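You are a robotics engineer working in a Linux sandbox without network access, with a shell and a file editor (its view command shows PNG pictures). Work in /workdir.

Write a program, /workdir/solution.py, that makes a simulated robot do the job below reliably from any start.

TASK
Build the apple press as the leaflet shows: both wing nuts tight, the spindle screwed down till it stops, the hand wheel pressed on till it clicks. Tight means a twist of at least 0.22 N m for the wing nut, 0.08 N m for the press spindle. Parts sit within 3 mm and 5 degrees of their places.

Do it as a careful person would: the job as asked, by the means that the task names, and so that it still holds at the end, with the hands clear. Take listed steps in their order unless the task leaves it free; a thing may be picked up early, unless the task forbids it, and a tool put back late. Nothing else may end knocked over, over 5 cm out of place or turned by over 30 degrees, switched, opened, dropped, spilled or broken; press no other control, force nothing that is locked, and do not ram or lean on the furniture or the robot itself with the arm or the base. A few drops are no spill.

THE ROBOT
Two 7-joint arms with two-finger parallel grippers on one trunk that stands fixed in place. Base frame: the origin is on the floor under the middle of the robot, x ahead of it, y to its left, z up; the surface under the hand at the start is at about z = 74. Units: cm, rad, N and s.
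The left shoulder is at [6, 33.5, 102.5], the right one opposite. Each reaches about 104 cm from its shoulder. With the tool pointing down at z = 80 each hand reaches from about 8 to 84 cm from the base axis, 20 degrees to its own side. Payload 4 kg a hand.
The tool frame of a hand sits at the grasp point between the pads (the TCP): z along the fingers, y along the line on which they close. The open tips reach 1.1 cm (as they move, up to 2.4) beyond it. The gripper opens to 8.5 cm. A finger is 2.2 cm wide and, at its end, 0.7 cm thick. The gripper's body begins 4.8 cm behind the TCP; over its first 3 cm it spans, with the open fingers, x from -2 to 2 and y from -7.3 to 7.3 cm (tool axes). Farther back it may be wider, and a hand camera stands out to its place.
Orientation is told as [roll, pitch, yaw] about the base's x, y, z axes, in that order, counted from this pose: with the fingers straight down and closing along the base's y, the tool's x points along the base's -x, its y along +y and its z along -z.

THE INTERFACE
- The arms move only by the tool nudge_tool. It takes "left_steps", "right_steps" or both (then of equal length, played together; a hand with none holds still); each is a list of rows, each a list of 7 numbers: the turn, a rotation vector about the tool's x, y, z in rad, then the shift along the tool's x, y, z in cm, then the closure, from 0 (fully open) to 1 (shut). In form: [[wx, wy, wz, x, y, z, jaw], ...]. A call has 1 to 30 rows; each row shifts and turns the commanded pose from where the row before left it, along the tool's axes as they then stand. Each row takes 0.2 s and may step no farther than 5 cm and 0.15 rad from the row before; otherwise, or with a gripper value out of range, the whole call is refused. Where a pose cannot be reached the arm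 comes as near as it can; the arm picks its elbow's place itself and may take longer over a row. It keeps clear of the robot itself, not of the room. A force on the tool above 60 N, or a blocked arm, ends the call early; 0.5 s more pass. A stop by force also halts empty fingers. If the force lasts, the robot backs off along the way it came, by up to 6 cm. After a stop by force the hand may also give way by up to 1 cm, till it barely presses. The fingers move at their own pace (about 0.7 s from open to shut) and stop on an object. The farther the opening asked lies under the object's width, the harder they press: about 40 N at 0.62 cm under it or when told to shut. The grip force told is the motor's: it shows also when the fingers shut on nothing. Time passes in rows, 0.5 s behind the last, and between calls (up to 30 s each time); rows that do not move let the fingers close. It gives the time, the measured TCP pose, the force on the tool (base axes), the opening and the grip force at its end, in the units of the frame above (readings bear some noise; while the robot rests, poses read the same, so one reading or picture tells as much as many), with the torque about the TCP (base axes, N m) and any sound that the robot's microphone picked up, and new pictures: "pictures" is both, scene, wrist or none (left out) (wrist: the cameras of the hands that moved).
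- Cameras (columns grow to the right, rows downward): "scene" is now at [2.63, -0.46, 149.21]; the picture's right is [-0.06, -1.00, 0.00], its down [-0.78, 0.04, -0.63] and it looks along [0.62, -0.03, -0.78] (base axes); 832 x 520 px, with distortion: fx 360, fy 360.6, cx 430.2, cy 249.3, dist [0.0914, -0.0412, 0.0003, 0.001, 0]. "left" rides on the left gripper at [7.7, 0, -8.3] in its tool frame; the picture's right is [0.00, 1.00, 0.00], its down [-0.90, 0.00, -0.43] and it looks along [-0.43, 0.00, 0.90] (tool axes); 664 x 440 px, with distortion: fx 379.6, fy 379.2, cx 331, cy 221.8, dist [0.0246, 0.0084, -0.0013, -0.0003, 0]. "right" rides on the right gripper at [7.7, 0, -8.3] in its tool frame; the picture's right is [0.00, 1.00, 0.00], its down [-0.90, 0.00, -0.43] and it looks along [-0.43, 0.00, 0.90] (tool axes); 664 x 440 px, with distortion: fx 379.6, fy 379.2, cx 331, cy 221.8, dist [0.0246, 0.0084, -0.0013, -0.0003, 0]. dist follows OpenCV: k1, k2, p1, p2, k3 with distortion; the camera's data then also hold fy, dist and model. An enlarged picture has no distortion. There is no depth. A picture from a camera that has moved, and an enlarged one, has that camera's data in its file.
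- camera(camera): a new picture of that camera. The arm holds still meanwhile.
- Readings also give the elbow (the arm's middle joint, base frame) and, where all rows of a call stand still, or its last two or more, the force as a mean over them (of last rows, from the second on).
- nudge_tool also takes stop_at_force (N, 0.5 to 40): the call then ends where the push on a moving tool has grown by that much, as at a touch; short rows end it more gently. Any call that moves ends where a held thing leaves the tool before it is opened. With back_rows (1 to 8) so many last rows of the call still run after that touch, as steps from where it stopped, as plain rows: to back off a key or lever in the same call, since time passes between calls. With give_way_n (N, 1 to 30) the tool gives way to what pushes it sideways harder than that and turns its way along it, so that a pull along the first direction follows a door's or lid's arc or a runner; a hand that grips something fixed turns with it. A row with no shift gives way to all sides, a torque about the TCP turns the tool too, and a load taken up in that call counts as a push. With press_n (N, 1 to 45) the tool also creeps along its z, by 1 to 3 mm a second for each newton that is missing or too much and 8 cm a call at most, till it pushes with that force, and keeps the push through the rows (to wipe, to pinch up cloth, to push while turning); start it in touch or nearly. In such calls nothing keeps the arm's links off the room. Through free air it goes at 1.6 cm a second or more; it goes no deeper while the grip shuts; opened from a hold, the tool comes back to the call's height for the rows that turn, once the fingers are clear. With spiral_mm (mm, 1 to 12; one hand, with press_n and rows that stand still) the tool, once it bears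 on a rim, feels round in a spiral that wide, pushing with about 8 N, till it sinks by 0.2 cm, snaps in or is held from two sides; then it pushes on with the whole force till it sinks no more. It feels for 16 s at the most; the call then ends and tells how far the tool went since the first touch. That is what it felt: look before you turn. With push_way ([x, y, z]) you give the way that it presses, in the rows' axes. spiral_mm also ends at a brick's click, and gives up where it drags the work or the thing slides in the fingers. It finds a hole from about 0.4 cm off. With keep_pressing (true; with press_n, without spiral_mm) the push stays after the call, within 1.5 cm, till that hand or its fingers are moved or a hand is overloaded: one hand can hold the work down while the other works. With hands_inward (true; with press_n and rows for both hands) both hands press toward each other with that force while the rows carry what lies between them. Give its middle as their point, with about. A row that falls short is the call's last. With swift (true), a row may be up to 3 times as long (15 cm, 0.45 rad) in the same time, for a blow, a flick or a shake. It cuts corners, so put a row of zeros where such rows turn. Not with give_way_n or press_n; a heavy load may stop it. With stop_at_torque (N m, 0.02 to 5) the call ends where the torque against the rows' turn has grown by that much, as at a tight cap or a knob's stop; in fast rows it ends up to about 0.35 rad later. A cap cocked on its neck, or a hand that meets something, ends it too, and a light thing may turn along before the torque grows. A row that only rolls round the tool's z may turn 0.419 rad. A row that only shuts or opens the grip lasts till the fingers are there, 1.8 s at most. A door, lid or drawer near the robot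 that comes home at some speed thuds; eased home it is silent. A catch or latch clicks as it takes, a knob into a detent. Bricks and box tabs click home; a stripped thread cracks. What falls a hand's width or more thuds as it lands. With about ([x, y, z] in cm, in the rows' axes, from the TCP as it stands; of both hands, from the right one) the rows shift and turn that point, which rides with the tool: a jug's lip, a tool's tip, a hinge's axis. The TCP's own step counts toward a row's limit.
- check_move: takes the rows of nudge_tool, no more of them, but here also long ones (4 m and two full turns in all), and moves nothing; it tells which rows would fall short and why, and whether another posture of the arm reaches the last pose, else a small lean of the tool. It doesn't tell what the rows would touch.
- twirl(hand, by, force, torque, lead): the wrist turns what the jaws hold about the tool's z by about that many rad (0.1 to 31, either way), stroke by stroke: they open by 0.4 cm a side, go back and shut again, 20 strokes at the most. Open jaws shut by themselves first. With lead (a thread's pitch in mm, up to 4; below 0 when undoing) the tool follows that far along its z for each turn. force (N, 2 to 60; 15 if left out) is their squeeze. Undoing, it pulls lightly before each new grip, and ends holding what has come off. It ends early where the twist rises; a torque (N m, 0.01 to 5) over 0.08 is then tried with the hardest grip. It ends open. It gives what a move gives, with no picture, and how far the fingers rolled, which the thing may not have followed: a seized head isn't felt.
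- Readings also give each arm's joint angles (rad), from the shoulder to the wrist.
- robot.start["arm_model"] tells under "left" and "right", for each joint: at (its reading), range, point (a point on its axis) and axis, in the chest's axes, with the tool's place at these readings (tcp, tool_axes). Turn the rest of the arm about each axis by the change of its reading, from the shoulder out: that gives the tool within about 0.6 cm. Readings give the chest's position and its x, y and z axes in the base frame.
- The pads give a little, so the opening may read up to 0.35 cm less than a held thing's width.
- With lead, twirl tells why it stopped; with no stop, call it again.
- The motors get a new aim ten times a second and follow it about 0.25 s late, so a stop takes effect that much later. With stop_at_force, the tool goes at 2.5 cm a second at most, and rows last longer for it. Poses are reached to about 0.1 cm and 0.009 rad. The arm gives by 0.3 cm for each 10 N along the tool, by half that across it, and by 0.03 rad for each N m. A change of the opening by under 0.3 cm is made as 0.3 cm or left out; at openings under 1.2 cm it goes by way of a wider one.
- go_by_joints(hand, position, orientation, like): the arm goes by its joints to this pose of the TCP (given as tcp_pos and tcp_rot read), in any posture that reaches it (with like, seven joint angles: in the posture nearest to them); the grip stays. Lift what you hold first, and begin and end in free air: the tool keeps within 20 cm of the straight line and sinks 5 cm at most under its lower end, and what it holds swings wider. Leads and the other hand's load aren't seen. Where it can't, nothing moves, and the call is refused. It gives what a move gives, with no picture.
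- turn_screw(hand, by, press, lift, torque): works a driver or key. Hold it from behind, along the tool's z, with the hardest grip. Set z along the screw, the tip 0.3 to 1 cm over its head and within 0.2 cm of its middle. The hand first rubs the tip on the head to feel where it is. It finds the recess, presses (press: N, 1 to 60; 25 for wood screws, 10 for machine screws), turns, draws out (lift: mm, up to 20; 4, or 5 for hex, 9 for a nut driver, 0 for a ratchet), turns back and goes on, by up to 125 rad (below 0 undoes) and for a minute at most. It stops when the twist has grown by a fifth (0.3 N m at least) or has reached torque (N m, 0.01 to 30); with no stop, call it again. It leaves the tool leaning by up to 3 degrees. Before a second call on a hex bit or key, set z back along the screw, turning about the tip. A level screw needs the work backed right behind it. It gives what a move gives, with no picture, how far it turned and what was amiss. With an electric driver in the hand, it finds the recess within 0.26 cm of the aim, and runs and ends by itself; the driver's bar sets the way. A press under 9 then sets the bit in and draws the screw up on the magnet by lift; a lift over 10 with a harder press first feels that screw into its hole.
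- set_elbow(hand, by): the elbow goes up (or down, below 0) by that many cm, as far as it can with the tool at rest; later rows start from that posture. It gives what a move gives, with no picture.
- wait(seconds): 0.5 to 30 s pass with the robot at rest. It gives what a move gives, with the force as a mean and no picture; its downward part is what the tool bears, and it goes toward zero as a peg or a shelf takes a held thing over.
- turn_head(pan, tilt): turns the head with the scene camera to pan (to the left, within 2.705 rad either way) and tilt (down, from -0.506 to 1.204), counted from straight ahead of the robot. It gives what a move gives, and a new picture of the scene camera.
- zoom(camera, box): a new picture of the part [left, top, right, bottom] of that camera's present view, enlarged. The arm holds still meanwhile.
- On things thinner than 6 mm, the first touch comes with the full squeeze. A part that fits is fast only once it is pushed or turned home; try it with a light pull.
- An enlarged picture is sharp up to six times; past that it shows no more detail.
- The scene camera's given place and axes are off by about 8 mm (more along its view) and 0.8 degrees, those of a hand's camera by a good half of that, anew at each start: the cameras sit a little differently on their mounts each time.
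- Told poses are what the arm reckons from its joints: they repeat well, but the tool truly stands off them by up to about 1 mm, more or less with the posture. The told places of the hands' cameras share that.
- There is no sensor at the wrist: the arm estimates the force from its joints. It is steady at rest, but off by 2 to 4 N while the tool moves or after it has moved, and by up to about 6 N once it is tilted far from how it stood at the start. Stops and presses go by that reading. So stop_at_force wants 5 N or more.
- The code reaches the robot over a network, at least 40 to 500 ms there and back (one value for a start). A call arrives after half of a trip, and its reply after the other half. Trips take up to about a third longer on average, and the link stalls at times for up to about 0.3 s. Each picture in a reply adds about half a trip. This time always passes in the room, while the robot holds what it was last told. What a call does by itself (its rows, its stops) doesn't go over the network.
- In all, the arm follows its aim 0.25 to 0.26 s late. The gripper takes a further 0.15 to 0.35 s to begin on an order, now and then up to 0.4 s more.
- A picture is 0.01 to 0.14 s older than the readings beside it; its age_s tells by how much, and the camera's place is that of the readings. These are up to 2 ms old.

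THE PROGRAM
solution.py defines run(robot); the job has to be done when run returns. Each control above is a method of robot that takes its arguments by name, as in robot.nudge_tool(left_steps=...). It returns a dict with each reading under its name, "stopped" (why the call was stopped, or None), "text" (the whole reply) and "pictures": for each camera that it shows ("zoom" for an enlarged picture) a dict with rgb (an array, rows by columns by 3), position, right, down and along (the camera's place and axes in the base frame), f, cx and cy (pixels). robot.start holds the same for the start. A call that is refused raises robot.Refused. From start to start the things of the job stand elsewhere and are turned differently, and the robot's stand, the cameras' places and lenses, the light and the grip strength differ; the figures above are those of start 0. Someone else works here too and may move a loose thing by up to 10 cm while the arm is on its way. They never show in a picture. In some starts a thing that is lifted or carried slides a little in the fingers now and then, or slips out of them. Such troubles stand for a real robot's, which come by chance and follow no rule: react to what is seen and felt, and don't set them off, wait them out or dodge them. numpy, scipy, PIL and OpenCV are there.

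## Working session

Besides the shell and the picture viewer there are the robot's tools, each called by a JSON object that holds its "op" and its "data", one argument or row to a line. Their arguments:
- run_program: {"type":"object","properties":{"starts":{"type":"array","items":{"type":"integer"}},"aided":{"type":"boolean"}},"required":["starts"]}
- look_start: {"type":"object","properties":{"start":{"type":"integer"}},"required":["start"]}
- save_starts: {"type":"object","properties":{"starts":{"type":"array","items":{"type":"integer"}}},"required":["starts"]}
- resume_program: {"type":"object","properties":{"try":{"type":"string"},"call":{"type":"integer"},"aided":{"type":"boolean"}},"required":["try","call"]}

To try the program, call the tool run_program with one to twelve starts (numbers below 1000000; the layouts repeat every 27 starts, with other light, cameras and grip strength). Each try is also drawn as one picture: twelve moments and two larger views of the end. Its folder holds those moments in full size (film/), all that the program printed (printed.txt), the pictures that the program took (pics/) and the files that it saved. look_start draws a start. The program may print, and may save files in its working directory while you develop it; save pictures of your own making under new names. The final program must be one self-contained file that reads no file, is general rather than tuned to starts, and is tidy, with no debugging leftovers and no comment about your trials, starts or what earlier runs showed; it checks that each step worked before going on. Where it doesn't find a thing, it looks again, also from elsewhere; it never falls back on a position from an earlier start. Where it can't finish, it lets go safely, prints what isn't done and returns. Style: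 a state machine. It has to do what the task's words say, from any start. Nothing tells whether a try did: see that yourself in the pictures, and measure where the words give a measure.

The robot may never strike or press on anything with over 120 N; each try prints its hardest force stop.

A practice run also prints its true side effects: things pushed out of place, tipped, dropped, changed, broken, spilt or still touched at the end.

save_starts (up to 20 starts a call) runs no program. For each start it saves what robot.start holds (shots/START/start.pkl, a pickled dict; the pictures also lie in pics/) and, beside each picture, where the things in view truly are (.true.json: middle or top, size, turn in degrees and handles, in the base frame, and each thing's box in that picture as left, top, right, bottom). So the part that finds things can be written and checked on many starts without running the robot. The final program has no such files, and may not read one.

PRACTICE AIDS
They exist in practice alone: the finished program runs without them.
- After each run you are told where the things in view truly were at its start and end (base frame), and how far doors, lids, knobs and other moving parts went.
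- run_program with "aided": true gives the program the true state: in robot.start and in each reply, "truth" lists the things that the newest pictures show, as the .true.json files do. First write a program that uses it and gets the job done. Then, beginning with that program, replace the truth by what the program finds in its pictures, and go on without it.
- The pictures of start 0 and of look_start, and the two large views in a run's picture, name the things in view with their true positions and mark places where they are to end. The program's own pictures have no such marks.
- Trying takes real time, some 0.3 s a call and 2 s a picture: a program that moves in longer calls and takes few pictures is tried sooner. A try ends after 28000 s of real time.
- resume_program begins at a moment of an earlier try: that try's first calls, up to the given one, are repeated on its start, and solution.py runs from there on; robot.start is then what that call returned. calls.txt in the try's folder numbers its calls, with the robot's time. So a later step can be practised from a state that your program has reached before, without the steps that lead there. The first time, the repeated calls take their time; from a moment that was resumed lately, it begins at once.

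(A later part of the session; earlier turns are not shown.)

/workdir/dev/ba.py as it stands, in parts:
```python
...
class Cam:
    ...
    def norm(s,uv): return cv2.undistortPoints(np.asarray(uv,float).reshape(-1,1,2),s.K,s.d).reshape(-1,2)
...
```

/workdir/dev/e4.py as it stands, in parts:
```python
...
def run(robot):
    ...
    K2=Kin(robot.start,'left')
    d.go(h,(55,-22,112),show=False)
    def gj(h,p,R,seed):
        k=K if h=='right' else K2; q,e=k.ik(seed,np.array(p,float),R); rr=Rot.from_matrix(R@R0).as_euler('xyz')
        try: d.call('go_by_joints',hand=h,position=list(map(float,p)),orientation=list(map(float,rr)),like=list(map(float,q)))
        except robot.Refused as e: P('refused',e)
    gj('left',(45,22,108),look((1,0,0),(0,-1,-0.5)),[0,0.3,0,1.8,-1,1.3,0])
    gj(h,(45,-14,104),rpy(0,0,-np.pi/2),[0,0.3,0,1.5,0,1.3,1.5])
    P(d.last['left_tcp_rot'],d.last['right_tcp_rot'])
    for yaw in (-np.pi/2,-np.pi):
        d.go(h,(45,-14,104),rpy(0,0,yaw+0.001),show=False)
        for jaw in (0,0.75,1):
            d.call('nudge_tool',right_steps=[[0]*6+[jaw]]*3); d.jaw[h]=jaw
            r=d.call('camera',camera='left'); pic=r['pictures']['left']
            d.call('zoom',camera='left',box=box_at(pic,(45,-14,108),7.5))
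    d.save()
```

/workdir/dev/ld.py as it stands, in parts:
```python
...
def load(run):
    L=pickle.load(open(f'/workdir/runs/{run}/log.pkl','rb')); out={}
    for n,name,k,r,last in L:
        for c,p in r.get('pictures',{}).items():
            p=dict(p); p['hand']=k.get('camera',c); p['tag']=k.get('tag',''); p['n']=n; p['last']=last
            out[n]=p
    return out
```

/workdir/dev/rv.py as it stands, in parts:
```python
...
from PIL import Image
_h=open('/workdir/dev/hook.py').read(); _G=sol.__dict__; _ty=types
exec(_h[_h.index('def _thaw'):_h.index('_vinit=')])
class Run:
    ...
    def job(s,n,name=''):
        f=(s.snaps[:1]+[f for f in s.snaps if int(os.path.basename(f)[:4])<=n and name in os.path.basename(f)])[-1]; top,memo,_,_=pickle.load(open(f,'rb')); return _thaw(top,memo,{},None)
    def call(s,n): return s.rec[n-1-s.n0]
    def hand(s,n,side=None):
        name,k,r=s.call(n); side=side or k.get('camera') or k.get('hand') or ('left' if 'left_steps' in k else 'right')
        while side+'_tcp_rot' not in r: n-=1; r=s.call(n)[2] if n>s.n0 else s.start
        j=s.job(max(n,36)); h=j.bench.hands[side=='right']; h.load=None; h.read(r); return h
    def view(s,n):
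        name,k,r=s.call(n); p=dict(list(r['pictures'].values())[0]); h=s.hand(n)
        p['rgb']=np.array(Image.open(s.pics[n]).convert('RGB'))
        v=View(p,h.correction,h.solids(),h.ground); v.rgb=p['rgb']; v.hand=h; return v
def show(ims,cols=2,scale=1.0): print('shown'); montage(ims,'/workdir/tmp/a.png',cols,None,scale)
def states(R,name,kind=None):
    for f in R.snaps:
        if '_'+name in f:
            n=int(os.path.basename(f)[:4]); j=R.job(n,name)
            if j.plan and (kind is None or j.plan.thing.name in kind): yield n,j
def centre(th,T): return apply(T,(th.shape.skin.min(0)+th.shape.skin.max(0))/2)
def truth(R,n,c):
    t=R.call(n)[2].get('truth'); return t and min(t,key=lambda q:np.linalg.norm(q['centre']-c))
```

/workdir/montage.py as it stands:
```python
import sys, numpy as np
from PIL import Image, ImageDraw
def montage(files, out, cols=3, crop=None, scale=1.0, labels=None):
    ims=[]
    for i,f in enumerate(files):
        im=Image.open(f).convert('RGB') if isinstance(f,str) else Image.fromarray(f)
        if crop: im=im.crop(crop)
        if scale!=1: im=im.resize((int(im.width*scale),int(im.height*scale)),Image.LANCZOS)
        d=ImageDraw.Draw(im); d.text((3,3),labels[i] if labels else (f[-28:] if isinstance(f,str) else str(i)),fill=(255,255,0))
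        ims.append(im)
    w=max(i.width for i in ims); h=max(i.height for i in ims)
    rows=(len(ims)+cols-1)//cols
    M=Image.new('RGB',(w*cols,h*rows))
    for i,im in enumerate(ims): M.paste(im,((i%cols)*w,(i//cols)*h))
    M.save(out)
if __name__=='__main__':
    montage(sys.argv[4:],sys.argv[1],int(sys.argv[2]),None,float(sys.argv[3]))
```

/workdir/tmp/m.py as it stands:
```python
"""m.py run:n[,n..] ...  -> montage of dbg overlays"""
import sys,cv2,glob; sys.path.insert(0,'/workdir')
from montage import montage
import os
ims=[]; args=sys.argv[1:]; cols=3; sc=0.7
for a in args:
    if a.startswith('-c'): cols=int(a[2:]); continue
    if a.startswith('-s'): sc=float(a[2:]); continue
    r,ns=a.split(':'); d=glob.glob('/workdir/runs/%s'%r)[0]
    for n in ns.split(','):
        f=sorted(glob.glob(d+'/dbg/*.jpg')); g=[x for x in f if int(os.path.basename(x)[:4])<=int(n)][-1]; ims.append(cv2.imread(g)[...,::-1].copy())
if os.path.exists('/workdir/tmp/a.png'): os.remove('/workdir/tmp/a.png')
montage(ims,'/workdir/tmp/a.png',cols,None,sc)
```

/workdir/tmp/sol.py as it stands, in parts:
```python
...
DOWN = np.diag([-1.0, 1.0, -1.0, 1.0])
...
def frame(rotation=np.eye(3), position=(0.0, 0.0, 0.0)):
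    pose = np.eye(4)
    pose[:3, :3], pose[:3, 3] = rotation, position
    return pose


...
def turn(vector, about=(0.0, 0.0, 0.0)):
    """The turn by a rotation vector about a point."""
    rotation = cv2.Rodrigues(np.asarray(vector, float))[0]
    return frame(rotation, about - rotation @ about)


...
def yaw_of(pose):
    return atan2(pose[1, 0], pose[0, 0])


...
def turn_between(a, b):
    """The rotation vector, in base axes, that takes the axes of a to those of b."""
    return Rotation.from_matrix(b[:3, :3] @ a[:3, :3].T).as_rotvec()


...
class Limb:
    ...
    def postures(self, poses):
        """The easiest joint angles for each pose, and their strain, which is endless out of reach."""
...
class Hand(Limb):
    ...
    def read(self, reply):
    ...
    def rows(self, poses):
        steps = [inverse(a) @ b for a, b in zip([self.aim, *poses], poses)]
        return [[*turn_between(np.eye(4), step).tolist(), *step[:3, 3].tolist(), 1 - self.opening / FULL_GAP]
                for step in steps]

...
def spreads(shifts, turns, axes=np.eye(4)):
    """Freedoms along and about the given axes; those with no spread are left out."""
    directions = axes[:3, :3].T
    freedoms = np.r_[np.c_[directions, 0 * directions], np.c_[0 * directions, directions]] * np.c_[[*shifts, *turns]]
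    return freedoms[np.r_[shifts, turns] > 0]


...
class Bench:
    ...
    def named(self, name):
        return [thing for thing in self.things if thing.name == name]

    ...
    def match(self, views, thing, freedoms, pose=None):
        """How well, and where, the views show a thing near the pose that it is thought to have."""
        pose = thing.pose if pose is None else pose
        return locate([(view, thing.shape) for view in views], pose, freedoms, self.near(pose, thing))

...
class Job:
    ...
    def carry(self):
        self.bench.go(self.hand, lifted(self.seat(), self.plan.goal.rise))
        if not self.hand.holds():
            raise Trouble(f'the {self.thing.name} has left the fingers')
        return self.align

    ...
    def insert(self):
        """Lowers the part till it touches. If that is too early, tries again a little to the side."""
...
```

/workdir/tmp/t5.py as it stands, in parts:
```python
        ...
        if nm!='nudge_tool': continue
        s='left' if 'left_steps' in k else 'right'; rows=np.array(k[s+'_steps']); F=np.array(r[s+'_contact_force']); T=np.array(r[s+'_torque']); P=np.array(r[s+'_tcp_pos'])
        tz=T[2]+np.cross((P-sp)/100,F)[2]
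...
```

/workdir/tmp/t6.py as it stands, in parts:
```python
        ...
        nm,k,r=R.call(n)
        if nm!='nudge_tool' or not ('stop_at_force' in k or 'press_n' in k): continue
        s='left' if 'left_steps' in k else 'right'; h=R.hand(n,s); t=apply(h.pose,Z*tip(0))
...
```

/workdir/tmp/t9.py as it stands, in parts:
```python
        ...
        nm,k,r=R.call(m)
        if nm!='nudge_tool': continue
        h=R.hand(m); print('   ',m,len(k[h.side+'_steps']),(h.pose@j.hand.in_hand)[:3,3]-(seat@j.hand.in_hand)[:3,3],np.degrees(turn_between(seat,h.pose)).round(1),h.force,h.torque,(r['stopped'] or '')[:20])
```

```bash
cd /workdir && cat > tmp/t10.py <<'E'
import sys; sys.path.insert(0,'/workdir/dev')
from rv import *
def pose(r,s): return frame(Rotation.from_euler('xyz',r[s+'_tcp_rot']).as_matrix(),r[s+'_tcp_pos'])@DOWN
for name in ('021_start0','021_start8','021_start6'):
  R=Run(name); prev=None
  for n in range(20,len(R.rec)):
    nm,k,r=R.call(n)
    if not isinstance(r,dict) or 'left_tcp_rot' not in r: continue
    if nm=='nudge_tool' and prev is not None and not r['stopped'] and not prev['stopped'] and 'stop_at_force' in k:
        s='left' if 'left_steps' in k else 'right'; rows=np.array(k[s+'_steps'])
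        if len(rows)>=12:
            T=pose(prev,s)
            for w in rows: T=T@frame(turn(w[:3])[:3,:3],w[3:6])
            print(name,n,len(rows),'want',T[:3,3]-pose(prev,s)[:3,3],'err',pose(r,s)[:3,3]-T[:3,3],'row',rows[3,3:6])
    prev=r
R=Run('021_start0')
for n in (367,368,369): print(R.call(n)[2]['text'][:700].replace('\n','|')); print(np.array(R.call(n)[1]['left_steps'])[:2])
E
python3 tmp/t10.py
```

```text
021_start0 289 13 want [ 0.011 -0.009 -1.807] err [ 0.099  0.029 -0.043] row [ 0.073 -0.001  0.118]
021_start0 368 30 want [ 0.    -0.007 -4.443] err [ 0.17  -0.043  0.023] row [-0.053  0.     0.138]
021_start8 314 30 want [ 0.01   0.001 -4.447] err [ 0.12  -0.091 -0.033] row [-0.055 -0.     0.138]
021_start6 307 30 want [-0.015 -0.017 -4.461] err [ 0.005  0.157 -0.099] row [-0.055  0.001  0.138]
021_start6 894 17 want [ 0.004 -0.025 -2.512] err [-0.054 -0.035  0.522] row [0.    0.01  0.147]
021_start6 923 17 want [-0.016  0.032 -2.486] err [-0.074 -0.012  0.576] row [0.    0.01  0.147]
021_start6 952 17 want [ 0.007  0.022 -2.471] err [ 0.103 -0.002  0.601] row [0.    0.01  0.147]
021_start6 1017 17 want [-0.002 -0.004 -2.523] err [0.002 0.034 0.403] row [0.    0.01  0.147]
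clock: 660.5|left_tcp_pos: [67.35, -5.02, 98.79]|left_tcp_rot: [0.0, 0.37, 2.361]|left_contact_force: [-1.0, -0.7, -1.6]|left_torque: [0.2, -0.07, 0.34]|left_finger_gap: 2.76|left_grip_force: 34.9|left_joint angles: [0.768, 0.843, 0.654, 0.923, -0.67, 1.182, 0.565]|left_elbow: [29.3, 11.5, 130.2]|right_tcp_pos: [42.53, -51.53, 111.21]|right_tcp_rot: [0.002, 0.449, 2.841]|right_contact_force: [-0.9, 0.4, -0.1]|right_torque: [0.13, -0.28, -0.04]|right_finger_gap: 3.4|right_grip_force: 0.2|right_joint angles: [0.134, -0.115, 0.613, 1.834, -0.017, 0.96, 0.195]|right_elbow: [1.69, -34.21, 144.3]|left joints allow a turn about the tool's z of: [2.793, -3.665]|chest position: [-0.02, 0.01, 102.49]|
[[-0.    -0.     0.    -0.053  0.     0.138  0.791]
 [-0.    -0.     0.    -0.053  0.     0.138  0.791]]
clock: 667.1|left_tcp_pos: [67.52, -5.07, 94.37]|left_tcp_rot: [0.0, 0.37, 2.361]|left_contact_force: [0.2, 0.6, -1.7]|left_torque: [-0.06, -0.01, 0.31]|left_finger_gap: 2.76|left_grip_force: 35.4|left_joint angles: [0.771, 0.873, 0.623, 1.007, -0.684, 1.075, 0.607]|left_elbow: [29.8, 10.9, 129.19]|right_tcp_pos: [42.53, -51.53, 111.21]|right_tcp_rot: [0.002, 0.449, 2.841]|right_contact_force: [-0.8, 0.4, -0.1]|right_torque: [0.14, -0.28, -0.05]|right_finger_gap: 3.4|right_grip_force: 0.1|right_joint angles: [0.134, -0.115, 0.613, 1.834, -0.017, 0.96, 0.195]|right_elbow: [1.69, -34.21, 144.3]|left joints allow a turn about the tool's z of: [3.142, -3.84]|chest position: [-0.02, 0.01, 102.49]
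[[-0.    -0.     0.    -0.053  0.     0.138  0.791]
 [-0.    -0.     0.    -0.053  0.     0.138  0.791]]
clock: 673.4|left_tcp_pos: [67.57, -5.16, 90.97]|left_tcp_rot: [-0.002, 0.368, 2.361]|left_contact_force: [-0.9, -0.6, 0.0]|left_torque: [0.03, -0.02, 0.37]|left_finger_gap: 2.76|left_grip_force: 35.2|left_joint angles: [0.78, 0.908, 0.625, 1.056, -0.721, 1.009, 0.646]|left_elbow: [30.2, 10.01, 128.1]|right_tcp_pos: [42.52, -51.53, 111.22]|right_tcp_rot: [0.002, 0.449, 2.841]|right_contact_force: [-0.8, 0.5, -0.1]|right_torque: [0.17, -0.27, -0.12]|right_finger_gap: 3.4|right_grip_force: 0.2|right_joint angles: [0.133, -0.115, 0.613, 1.834, -0.017, 0.96, 0.195]|right_elbow: [1.69, -34.21, 144.3]|left joints allow a turn about the tool's z of: [3.142, -3.84]|chest position: [-0.02, 0.01, 102.
[[-0.    -0.     0.    -0.053  0.     0.138  0.791]
 [-0.    -0.     0.    -0.053  0.     0.138  0.791]]
```

```bash
cd /workdir && cat > tmp/t10.py <<'E'
import sys; sys.path.insert(0,'/workdir/dev')
from rv import *
def pose(r,s): return frame(Rotation.from_euler('xyz',r[s+'_tcp_rot']).as_matrix(),r[s+'_tcp_pos'])@DOWN
D={}
for d in glob.glob('/workdir/runs/02[01]_*')+glob.glob('/workdir/runs/014_*'):
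  st,rec=pickle.load(open(d+'/rec.pkl','rb')); prev=None
  for nm,k,r in rec[:1200]:
    if not isinstance(r,dict) or 'left_tcp_rot' not in r: continue
    if nm=='nudge_tool' and prev is not None and not r['stopped'] and not prev['stopped'] and 'press_n' not in k:
        s='left' if 'left_steps' in k else 'right'; rows=np.array(k[s+'_steps'])
        if len(rows)>=8 and np.linalg.norm(r[s+'_contact_force'])<5:
            P=[]
            for dp in (9,2):
                T=pose(prev,s)
                for w in rows: T=T@frame(turn(w[:3])[:3,:3],np.round(w[3:6],dp))
                P.append(T[:3,3])
            D.setdefault('F' if 'stop_at_force' in k else 'T' if 'stop_at_torque' in k else '-',[]).append((P[1]-P[0],pose(r,s)[:3,3]-P[0]))
    prev=r
for k,L in D.items():
    a,b=np.array(L).transpose(1,0,2); print(k,len(a),'slope %.2f'%((a*b).sum()/(a*a).sum()),'rms round %.3f err %.3f after %.3f'%(a.std(),b.std(),(b-a).std()))
E
python3 tmp/t10.py
```

```text
- 1456 slope 1.30 rms round 0.014 err 0.306 after 0.306
F 341 slope 0.84 rms round 0.030 err 0.059 after 0.053
T 357 slope -1.13 rms round 0.027 err 0.063 after 0.080
```

```bash
cd /workdir && cat > tmp/t11.py <<'E'
import sys; sys.path.insert(0,'/workdir/dev')
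from rv import *
for name in sys.argv[1:]:
  R=Run(name); D={}
  for n,j in states(R,'grasp',('cup','hoop','beam','stave','plate')):
    th=j.thing
    for tag,m in (('far',n),('near',[m for m in range(n+1,n+8) if R.call(m)[0] in('zoom','camera')][0])):
        if R.call(m)[0] not in ('zoom','camera'): continue
        v=R.view(m); M=j.bench.match([v],th,spreads((.2,.2,.2),(.002,.002,.02)))
        c=centre(th,M.pose); q=truth(R,m,c)
        if M.support>0.75 and q and np.linalg.norm(q['centre']-c)<0.6: D.setdefault((j.hand.side,tag,th.name=='stave'),[]).append(v.hand.pose[:3,:3].T@(c-q['centre']))
  print(name,' '.join('%s/%s/%s n%d %s'%(k[0][0],k[1],'s' if k[2] else 'o',len(L),np.mean(L,0).round(2)) for k,L in sorted(D.items()) if len(L)>1),flush=True)
E
(OMP_NUM_THREADS=1 python3 tmp/t11.py 021_start0 021_start8 021_start6 020_start5 > tmp/o1.txt 2>&1 &  OMP_NUM_THREADS=1 python3 tmp/t11.py 021_start11 021_start3 020_start12 020_start23 > tmp/o2.txt 2>&1; wait); cat tmp/o1.txt tmp/o2.txt | sed 's/  */ /g'
```

```text
021_start0 l/far/o n3 [0.23 0.02 0.01] l/far/s n7 [ 0.26 -0.01 0. ] l/near/o n3 [0.21 0.02 0.06] l/near/s n7 [ 0.24 -0.01 0.06] r/far/o n2 [0.07 0.12 0.06] r/far/s n3 [ 0.19 0.03 -0.05] r/near/o n2 [0.05 0.12 0.06] r/near/s n4 [ 0.21 0.05 -0.03]
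021_start8 l/far/o n3 [ 0.16 0.01 -0.05] l/far/s n4 [ 0.16 0.09 -0.02] l/near/o n2 [ 0.14 -0.04 -0.05] l/near/s n4 [0.15 0.09 0.01] r/far/o n2 [0.05 0.01 0.06] r/far/s n6 [ 0.07 0.08 -0.03] r/near/o n2 [0.01 0.01 0.1 ] r/near/s n6 [0.05 0.05 0.02]
021_start6 l/far/o n2 [ 0.14 0.04 -0.07] l/far/s n10 [ 0.2 0.06 -0.05] l/near/o n2 [ 0.16 0.04 -0.02] l/near/s n10 [ 0.21 0.03 -0.03] r/far/o n2 [ 0.01 -0.02 0.09] r/near/o n2 [0.02 0. 0.09]
020_start5 l/far/o n4 [0.07 0.07 0.08] l/far/s n11 [ 0.25 0.04 -0.01] l/near/o n4 [0.05 0.05 0.1 ] l/near/s n11 [0.22 0.02 0.05]
021_start11 l/far/o n3 [ 0.17 -0.06 -0.13] l/far/s n12 [ 0.17 0.2 -0.12] l/near/o n2 [ 0.07 -0.11 -0.15] l/near/s n12 [ 0.1 0.16 -0.11]
021_start3 l/far/o n3 [0.18 0.08 0.04] l/far/s n10 [0.22 0.09 0. ] l/near/o n3 [0.15 0.06 0.05] l/near/s n10 [0.19 0.07 0.02]
020_start12 l/far/o n2 [ 0.07 0.08 -0. ] l/far/s n4 [ 0.14 0.07 -0.02] l/near/o n2 [0.1 0.1 0.02] l/near/s n4 [0.14 0.05 0.06] r/far/o n2 [0.01 0.03 0.01] r/far/s n6 [ 0.05 0.09 -0.1 ] r/near/o n2 [0.01 0.02 0.02] r/near/s n6 [ 0.05 0.08 -0.03]
020_start23 l/far/o n3 [ 0.05 -0.06 -0. ] l/far/s n9 [ 0.18 0.09 -0.03] l/near/o n3 [ 0.02 -0.05 0. ] l/near/s n10 [0.11 0.08 0. ]
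```

```bash
cd /workdir
cat > tmp/t12.py <<'E'
import sys; sys.path.insert(0,'/workdir/dev')
from rv import *
ims=[]
for name,a,b in (('021_start2',43,50),('021_start13',225,232)):
    R=Run(name); ims+=[R.view(n).rgb for n in range(a,b+1) if R.call(n)[0]=='camera']
    print([q for q in R.call(b)[2]['truth'] if 'cup' in q['name'] and name[-1]=='2' or q['tilt'] or abs(q['centre'][1]-29.2)<.2])
show([ims[i] for i in (0,1,3,4,5,6)],3,0.75)
E
rm -f tmp/a.png; python3 tmp/t12.py
```

```text
[{'name': 'steel juice cup', 'centre': [46.8, -47.9, 76.2], 'size': [4.8, 4.8, 3.6], 'yaw': -41.0, 'tilt': 85, 'foot_top_z': [73.5, 79.0]}, {'name': 'wing nut', 'centre': [59.7, -39.9, 74.7], 'size': [4.0, 1.5, 2.2], 'yaw': -135.0, 'tilt': 90, 'foot_top_z': [74.0, 75.5]}, {'name': 'wing nut', 'centre': [57.2, -25.5, 74.7], 'size': [4.0, 1.5, 2.2], 'yaw': 151.0, 'tilt': 90, 'foot_top_z': [74.0, 75.5]}]
[{'name': 'basket stave', 'centre': [57.6, 29.2, 79.2], 'size': [2.6, 0.9, 9.0], 'yaw': -92.0, 'tilt': 15, 'foot_top_z': [74.6, 83.9]}, {'name': 'wing nut', 'centre': [70.9, -37.7, 74.7], 'size': [4.0, 1.5, 2.2], 'yaw': 64.0, 'tilt': 90, 'foot_top_z': [74.0, 75.5]}]
shown
```

View /workdir/tmp/a.png

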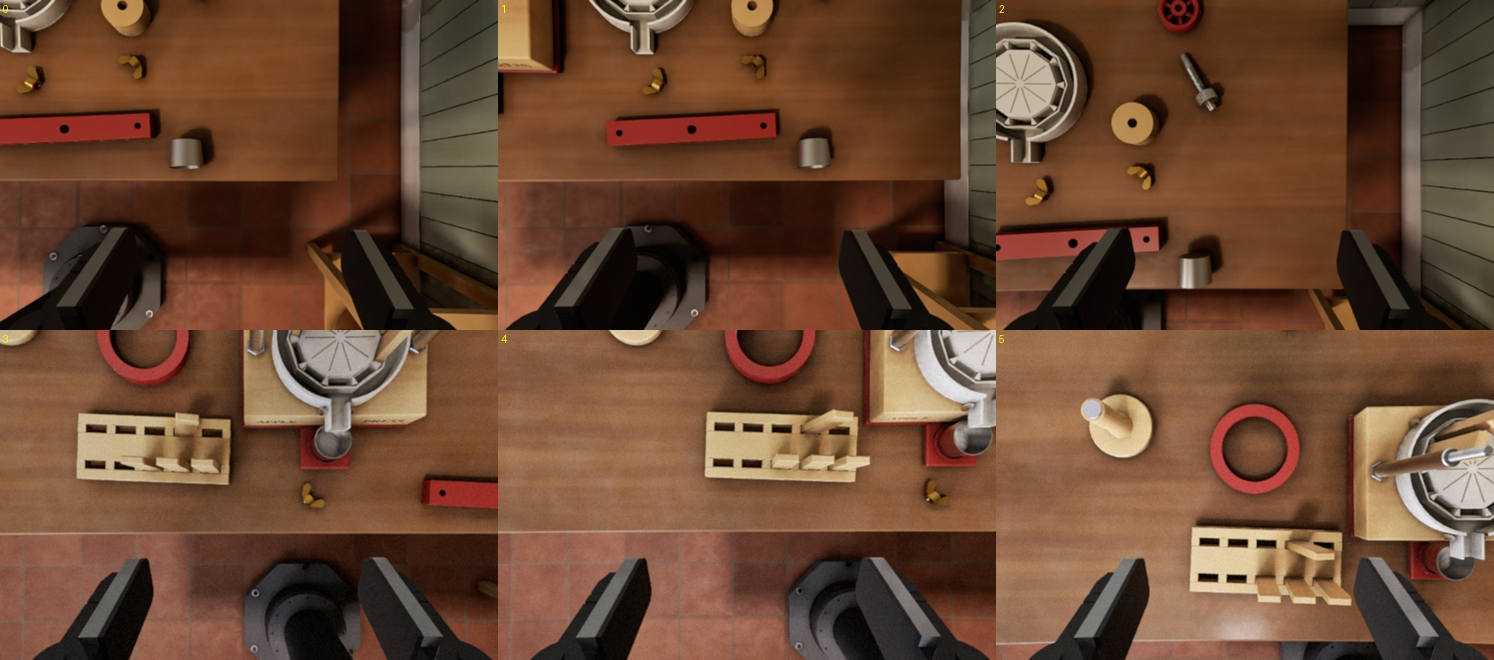

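```bash
cd /workdir && cat > tmp/t13.py <<'E'
import sys; sys.path.insert(0,'/workdir/dev')
from rv import *
for d in sorted(glob.glob('/workdir/runs/01[1-4]_*')+glob.glob('/workdir/runs/02*')):
  if not os.path.exists(d+'/rec.pkl'): continue
  st,rec=pickle.load(open(d+'/rec.pkl','rb')); log=open(d+'/log.txt').read().split('\n'); ev=[]
  grips=0
  for i,(nm,k,r) in enumerate(rec):
    if nm=='nudge_tool' and isinstance(r,dict) and 'left the tool' in r['text']:
        s='left' if 'left_steps' in k else 'right'
        if rec[i-1][0]!='nudge_tool' or rec[i-1][2][s+'_grip_force']<15 or abs(k[s+'_steps'][0][6]-(1-1.95/8.5))<1e-3: continue
        j=i
        while rec[j-1][0]=='nudge_tool' and rec[j-1][2][s+'_grip_force']>15: j-=1
        p0=np.array(rec[j][2][s+'_tcp_pos']); pl=[l for l in log if 'PLAN' in l and int(l[1:].split()[0])<=i]
        print(os.path.basename(d),i+1,'pick#%d'%len(pl),pl[-1].split()[5],'moved',np.array(r[s+'_tcp_pos'])-p0,'after %.1f s'%(r['clock']-rec[j][2]['clock']),'clock',r['clock'],r['stopped'][:18],'prev',np.array(rec[i-1][2][s+'_tcp_pos'])-p0,'gap',rec[i-1][2][s+'_finger_gap'],r[s+'_finger_gap'])
E
python3 tmp/t13.py; grep -l "not between\|not seen where" runs/0[12]*/log.txt | head -20
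```

```text
012_start15 46 pick#1 cup moved [-22.66  47.4   14.98] after 10.4 s clock 95.8 stopped in row 7 ( prev [-22.7   47.41  26.76] gap 4.75 3.74
020_start25 61 pick#2 pan moved [-1.26 -1.34  9.29] after 3.8 s clock 116.3 stopped in row 4 ( prev [0.03 0.   2.54] gap 0.29 0.0
020_start5 347 pick#16 plate moved [ 3.57 46.23 -5.42] after 26.0 s clock 671.0 stopped in row 13  prev [-0.96  1.6  11.72] gap 2.75 1.79
021_start0 243 pick#11 stave moved [  6.93 -25.41  17.47] after 6.7 s clock 435.3 stopped in row 9 ( prev [ 0.03  0.07 10.29] gap 0.88 0.0
021_start13 223 pick#10 stave moved [-0.09 -0.03 10.41] after 3.8 s clock 436.9 stopped in row 4 ( prev [0.08 0.04 2.63] gap 0.88 0.0
021_start2 41 pick#1 cup moved [-0.06 -0.04 10.29] after 4.3 s clock 89.3 stopped in row 5 ( prev [-0.1  -0.05  2.51] gap 4.72 3.81
runs/020_start25/log.txt
runs/021_start0/log.txt
runs/021_start11/log.txt
runs/021_start13/log.txt
runs/021_start3/log.txt
runs/021_start8/log.txt
```

```bash
cd /workdir && python3 dev/brief.py 021_start0 225 460 | cut -c1-420; python3 dev/brief.py 021_start8 | grep -a "!!" | cut -c1-330; grep -a "find" runs/021_start0/log.txt | tail -n +14 | cut -c1-140
```

```text
# 021_start0
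 s.76 p.84 i-0.04 s.54 T[-0.28 -0.05 0.]t1
234 sta L12/12 s.96 s.96 |243 <nudge_tool> heard: thud|stopped in row 9 (left hand): the held thing left the tool F [-1.3 0.4 -1.4] T [-0.04 -0.02 0.15] |243 !! TROUBLE in carry : the left hand was stopped on its way |244 >> search s.06
252 sta* L7/8 s.60 s.64 s.81 i0.14 s.60 T[-0.06 -0.05 -0.08]t90
271 sta R58/32 s.81 s.86 s.68 p.57 i0.76 s.86 T[0.16 -0.13 0.]t0
294 sta L4/4 s.96 s.91 s.69 p.72 i0.06 s.90 T[-0.09 -0.15 0.]t0
313 sta L12/12 s.92 s.91 s.55 p.77 i-0.09 s.77 T[0.06 0.35 0.]t0
332 hoo L15/15 h.95 h.97 h.88 p.67 i0.01 h.89 T[0.03 0.3 0.]t0
352 pla L22/22 p.88 p.81 p.82 h.62 i-0.06 p.51 T[0.05 0.02 -0.05]t0
374 bea R28/28 b.00 b.00 b.86 b.56 |426 !! TROUBLE in insert : the beam does not go in b.89 i-0.02 b.00 T[-0.16 -0.26 -0.00]t0
438 bea L46/46 b.99 b.98 b.94 b.83 i0.09 b.90 T[-0.00 0.39 0.05]t0
460 nut R24/66
262 hoo L15/15 h.97 h.02 |269 !! TROUBLE in grasp : the hoop is not between the fingers |271 >> search h.02
[252 446]    find stave (array([60.702, 20.556, 74.583]), -45, array([ 0.999,  0.032, -0.025]))
```

```bash
cd /workdir
cat > tmp/t14.py <<'E'
import sys; sys.path.insert(0,'/workdir/dev')
from rv import *
for name in sys.argv[1:]:
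  R=Run(name); out=[]
  for n,j in states(R,'approach'):
    h=j.hand; d=h.joints-h.postures(h.pose)[0][0]; k=np.abs(d).argmax(); out.append('%s%d:%.1f'%(h.side[0],k+1,d[k]))
  print(name,' '.join(out))
R=Run('021_start0'); j=R.job(389,'insert'); 
for n,j in states(R,'insert',('beam',)):
    seat=j.seat(); print(n,j.hand.side,j.bench.named('base')[0].pose[:2,3],np.degrees(yaw_of(j.bench.named('base')[0].pose)))
    for m in range(n,n+6):
        nm,k,r=R.call(m)
        if nm!='nudge_tool': continue
        h=R.hand(m); print('   ',m,len(k[h.side+'_steps']),(h.pose@j.hand.in_hand)[:3,3]-(seat@j.hand.in_hand)[:3,3],np.degrees(turn_between(seat,h.pose)).round(1),h.force,(r['stopped'] or '')[:10])
E
python3 tmp/t14.py 021_start0 021_start8 021_start6 021_start11 021_start3 021_start9; grep -a "match b" runs/021_start0/log.txt | sed -n 4,14p | cut -c1-120; python3 tmp/m.py 021_start0:388,430,452 -s0.75
```

```text
021_start0 l1:0.7 r1:0.7 r3:0.5 r3:0.2 r3:-0.3 l1:0.7 r1:0.6 l1:0.8 l3:0.5 l3:0.7 l3:0.9 l3:0.8 r1:0.5 l1:1.2 l3:1.1 l3:0.5 l3:0.5 r1:0.7 l1:1.2 r1:0.6 r3:-0.4 r1:0.1 r3:0.2
021_start8 r3:0.2 r3:0.1 r3:-0.3 r3:-0.6 l1:0.6 r1:0.1 l1:0.8 r1:0.1 r3:0.1 l1:0.9 r1:0.2 l1:1.1 l3:0.5 l3:1.1 l3:0.4 r1:0.1 l1:1.3 r3:-0.5 r1:-0.5 r3:-0.6
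021_start6 r3:0.2 l1:0.7 l3:0.2 l3:-0.1 l3:0.5 l3:0.3 l3:0.6 l3:0.1 l3:0.2 l3:0.3 l3:0.0 l3:0.4 l3:-0.2 l3:-0.3 r1:0.4 r3:-0.5 r1:-0.7 r3:-1.9 r3:-1.9
021_start11 r3:0.2 r3:0.2 l1:0.6 l3:-0.3 l3:0.3 r1:0.1 l1:0.6 l3:0.4 l3:0.2 l3:0.5 l3:-0.1 l3:0.2 l3:0.3 l1:-0.0 l3:0.4 l3:-0.2 l3:-0.3 l3:-0.2 r1:0.2 r3:-0.2 l3:0.0 r1:-0.2 r3:0.3 r1:0.5 r1:1.2
021_start3 r3:0.2 r3:0.5 r3:0.1 r3:-0.3 l1:0.8 l3:-0.5 l3:-0.1 l3:-0.3 l5:1.6 l3:-0.5 l3:-0.3 l3:-0.2 l3:-0.5 l3:0.0 l3:-0.6 l3:-0.6 l3:-0.4 r1:0.4 r3:-0.5 r1:-0.1 r1:-0.4
021_start9 r3:1.2 r5:-1.0 l1:1.7 l1:2.9 l1:2.3 l1:2.4 l1:2.3 l7:-5.7 l7:-5.7 l7:-5.7 l7:-5.7
388 right [67.638 -5.146] 0.16842852858619722
    388 2 [0.046 0.068 4.413] [ 0.2 -0.4  0.1] [-0.3  0.4 -5.1] 
    389 7 [ 0.035 -0.045  3.494] [ 0.3 -0.4  0.1] [-0.5 -0.1 -3.1] 
    390 30 [ 0.023 -0.045  3.494] [ 0.3 -0.4  0. ] [-1.3 -0.6 -2. ] stopped in
    391 2 [ 0.154 -0.032  3.718] [-0.4  0.3  0. ] [-0.9  1.5 -5.1] 
    392 3 [0.196 0.048 3.491] [0.2 0.3 0.2] [-0.4 -0.4 -0.6] 
    393 30 [0.186 0.038 3.492] [0.2 0.1 0. ] [-0.2 -0.2 -0.9] stopped in
432 right [67.638 -5.146] 0.16842852858619722
    432 2 [-0.041  0.045  2.503] [ 0.3  0.2 -0.1] [-0.6  0.5 -4. ] 
    433 25 [ 0.044 -0.065 -0.028] [ 0.1  0.1 -0. ] [ 0.3 -0.2 -2.1] stopped in
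    434 2 [ 0.054 -0.055 -0.018] [ 0.1  0.1 -0. ] [0.3 0.  0.3] 
    435 6 [ 0.004 -1.262  2.771] [-0.   0.1 -0. ] [ 0.8  1.4 -1.9] 
    437 3 [ 0.031 -3.588  8.122] [0.1 0.2 0. ] [-0.4  1.2 -0.1] 
453 left [67.501 -5.294] 0.1684285282737798
    453 1 [-0.055  0.04   4.181] [-0.2 -0.1 -0.1] [-0.7 -1.5 -4.7] 
    454 6 [-0.025  0.05   3.321] [-0.2 -0.1 -0.1] [-1.1 -1.4 -4.2] 
    455 30 [-0.005  0.122  0.094] [-0.3 -0.1 -0.1] [-2.8 -0.6 -2.2] stopped in
    456 2 [-0.092  0.164  0.116] [ 0.1 -0.2 -0.1] [-1.6  0.1 -0.3] 
    457 5 [-0.062  2.334  2.216] [ 0.1 -0.2 -0.1] [-0.8 -0.7 -1.1] 
[381 692]    match beam sup 1.00 n 127 d [ 0.025 -0.019 -0.012] deg [ 0.   0.  -0.1]
[387 702]    match beam sup 0.86 n 120 d [ 0.127  0.116 -0.5  ] deg [ 1.5  0.1 -0.1]
[387 702]    match base sup 0.56 n 162 d [0.103 0.083 0.   ] deg [0. 0. 0.]
[431 766]    match beam sup 0.89 n 115 d [-0.012  0.114 -0.074] deg [ 3.3 -0.   0. ]
[438 778]    match beam sup 1.00 n 394 d [ 0.03  -0.05  -0.003] deg [ 0.  0. -0.]
[443 791]    match beam sup 0.99 n 223 d [-0.135 -0.464  0.085] deg [ 0.  0. -0.]
[446 796]    match beam sup 0.98 n 151 d [-0.007 -0.026 -0.028] deg [0. 0. 0.]
[452 808]    match beam sup 0.94 n 120 d [-0.028 -0.124 -0.017] deg [-0.2 -0.1 -0.2]
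[452 808]    match base sup 0.83 n 114 d [-0.138 -0.148  0.   ] deg [ 0.  0. -0.]
[460 821]    match beam sup 0.90 n 372 d [-0.001  0.126  0.11 ] deg [-0.1  0.1 -0.1]
[473 845]    match beam sup 0.78 n 40 d [0.154 0.164 0.   ] deg [0. 0. 0.]
```

View /workdir/tmp/a.png

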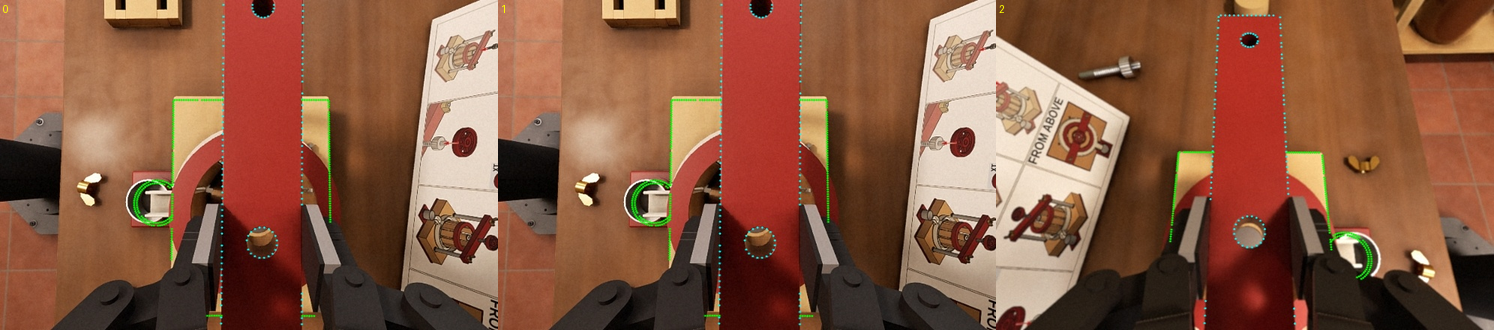

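```bash
cd /workdir; wc -l src/*.py dev/*.py
```

```text
   260 src/10_geometry.py
   130 src/20_shapes.py
   243 src/30_vision.py
   162 src/40_arm.py
   118 src/50_hand.py
   147 src/60_parts.py
   152 src/70_plans.py
   216 src/75_bench.py
   452 src/85_job.py
    55 dev/ba.py
    21 dev/brief.py
    23 dev/e1.py
    43 dev/e2.py
    21 dev/e3.py
    42 dev/e4.py
    14 dev/e5.py
   125 dev/hook.py
    10 dev/ld.py
    75 dev/lib0.py
    46 dev/meas.py
    53 dev/offline.py
    32 dev/rv.py
    69 dev/sv.py
    38 dev/xlib.py
  2547 total
```

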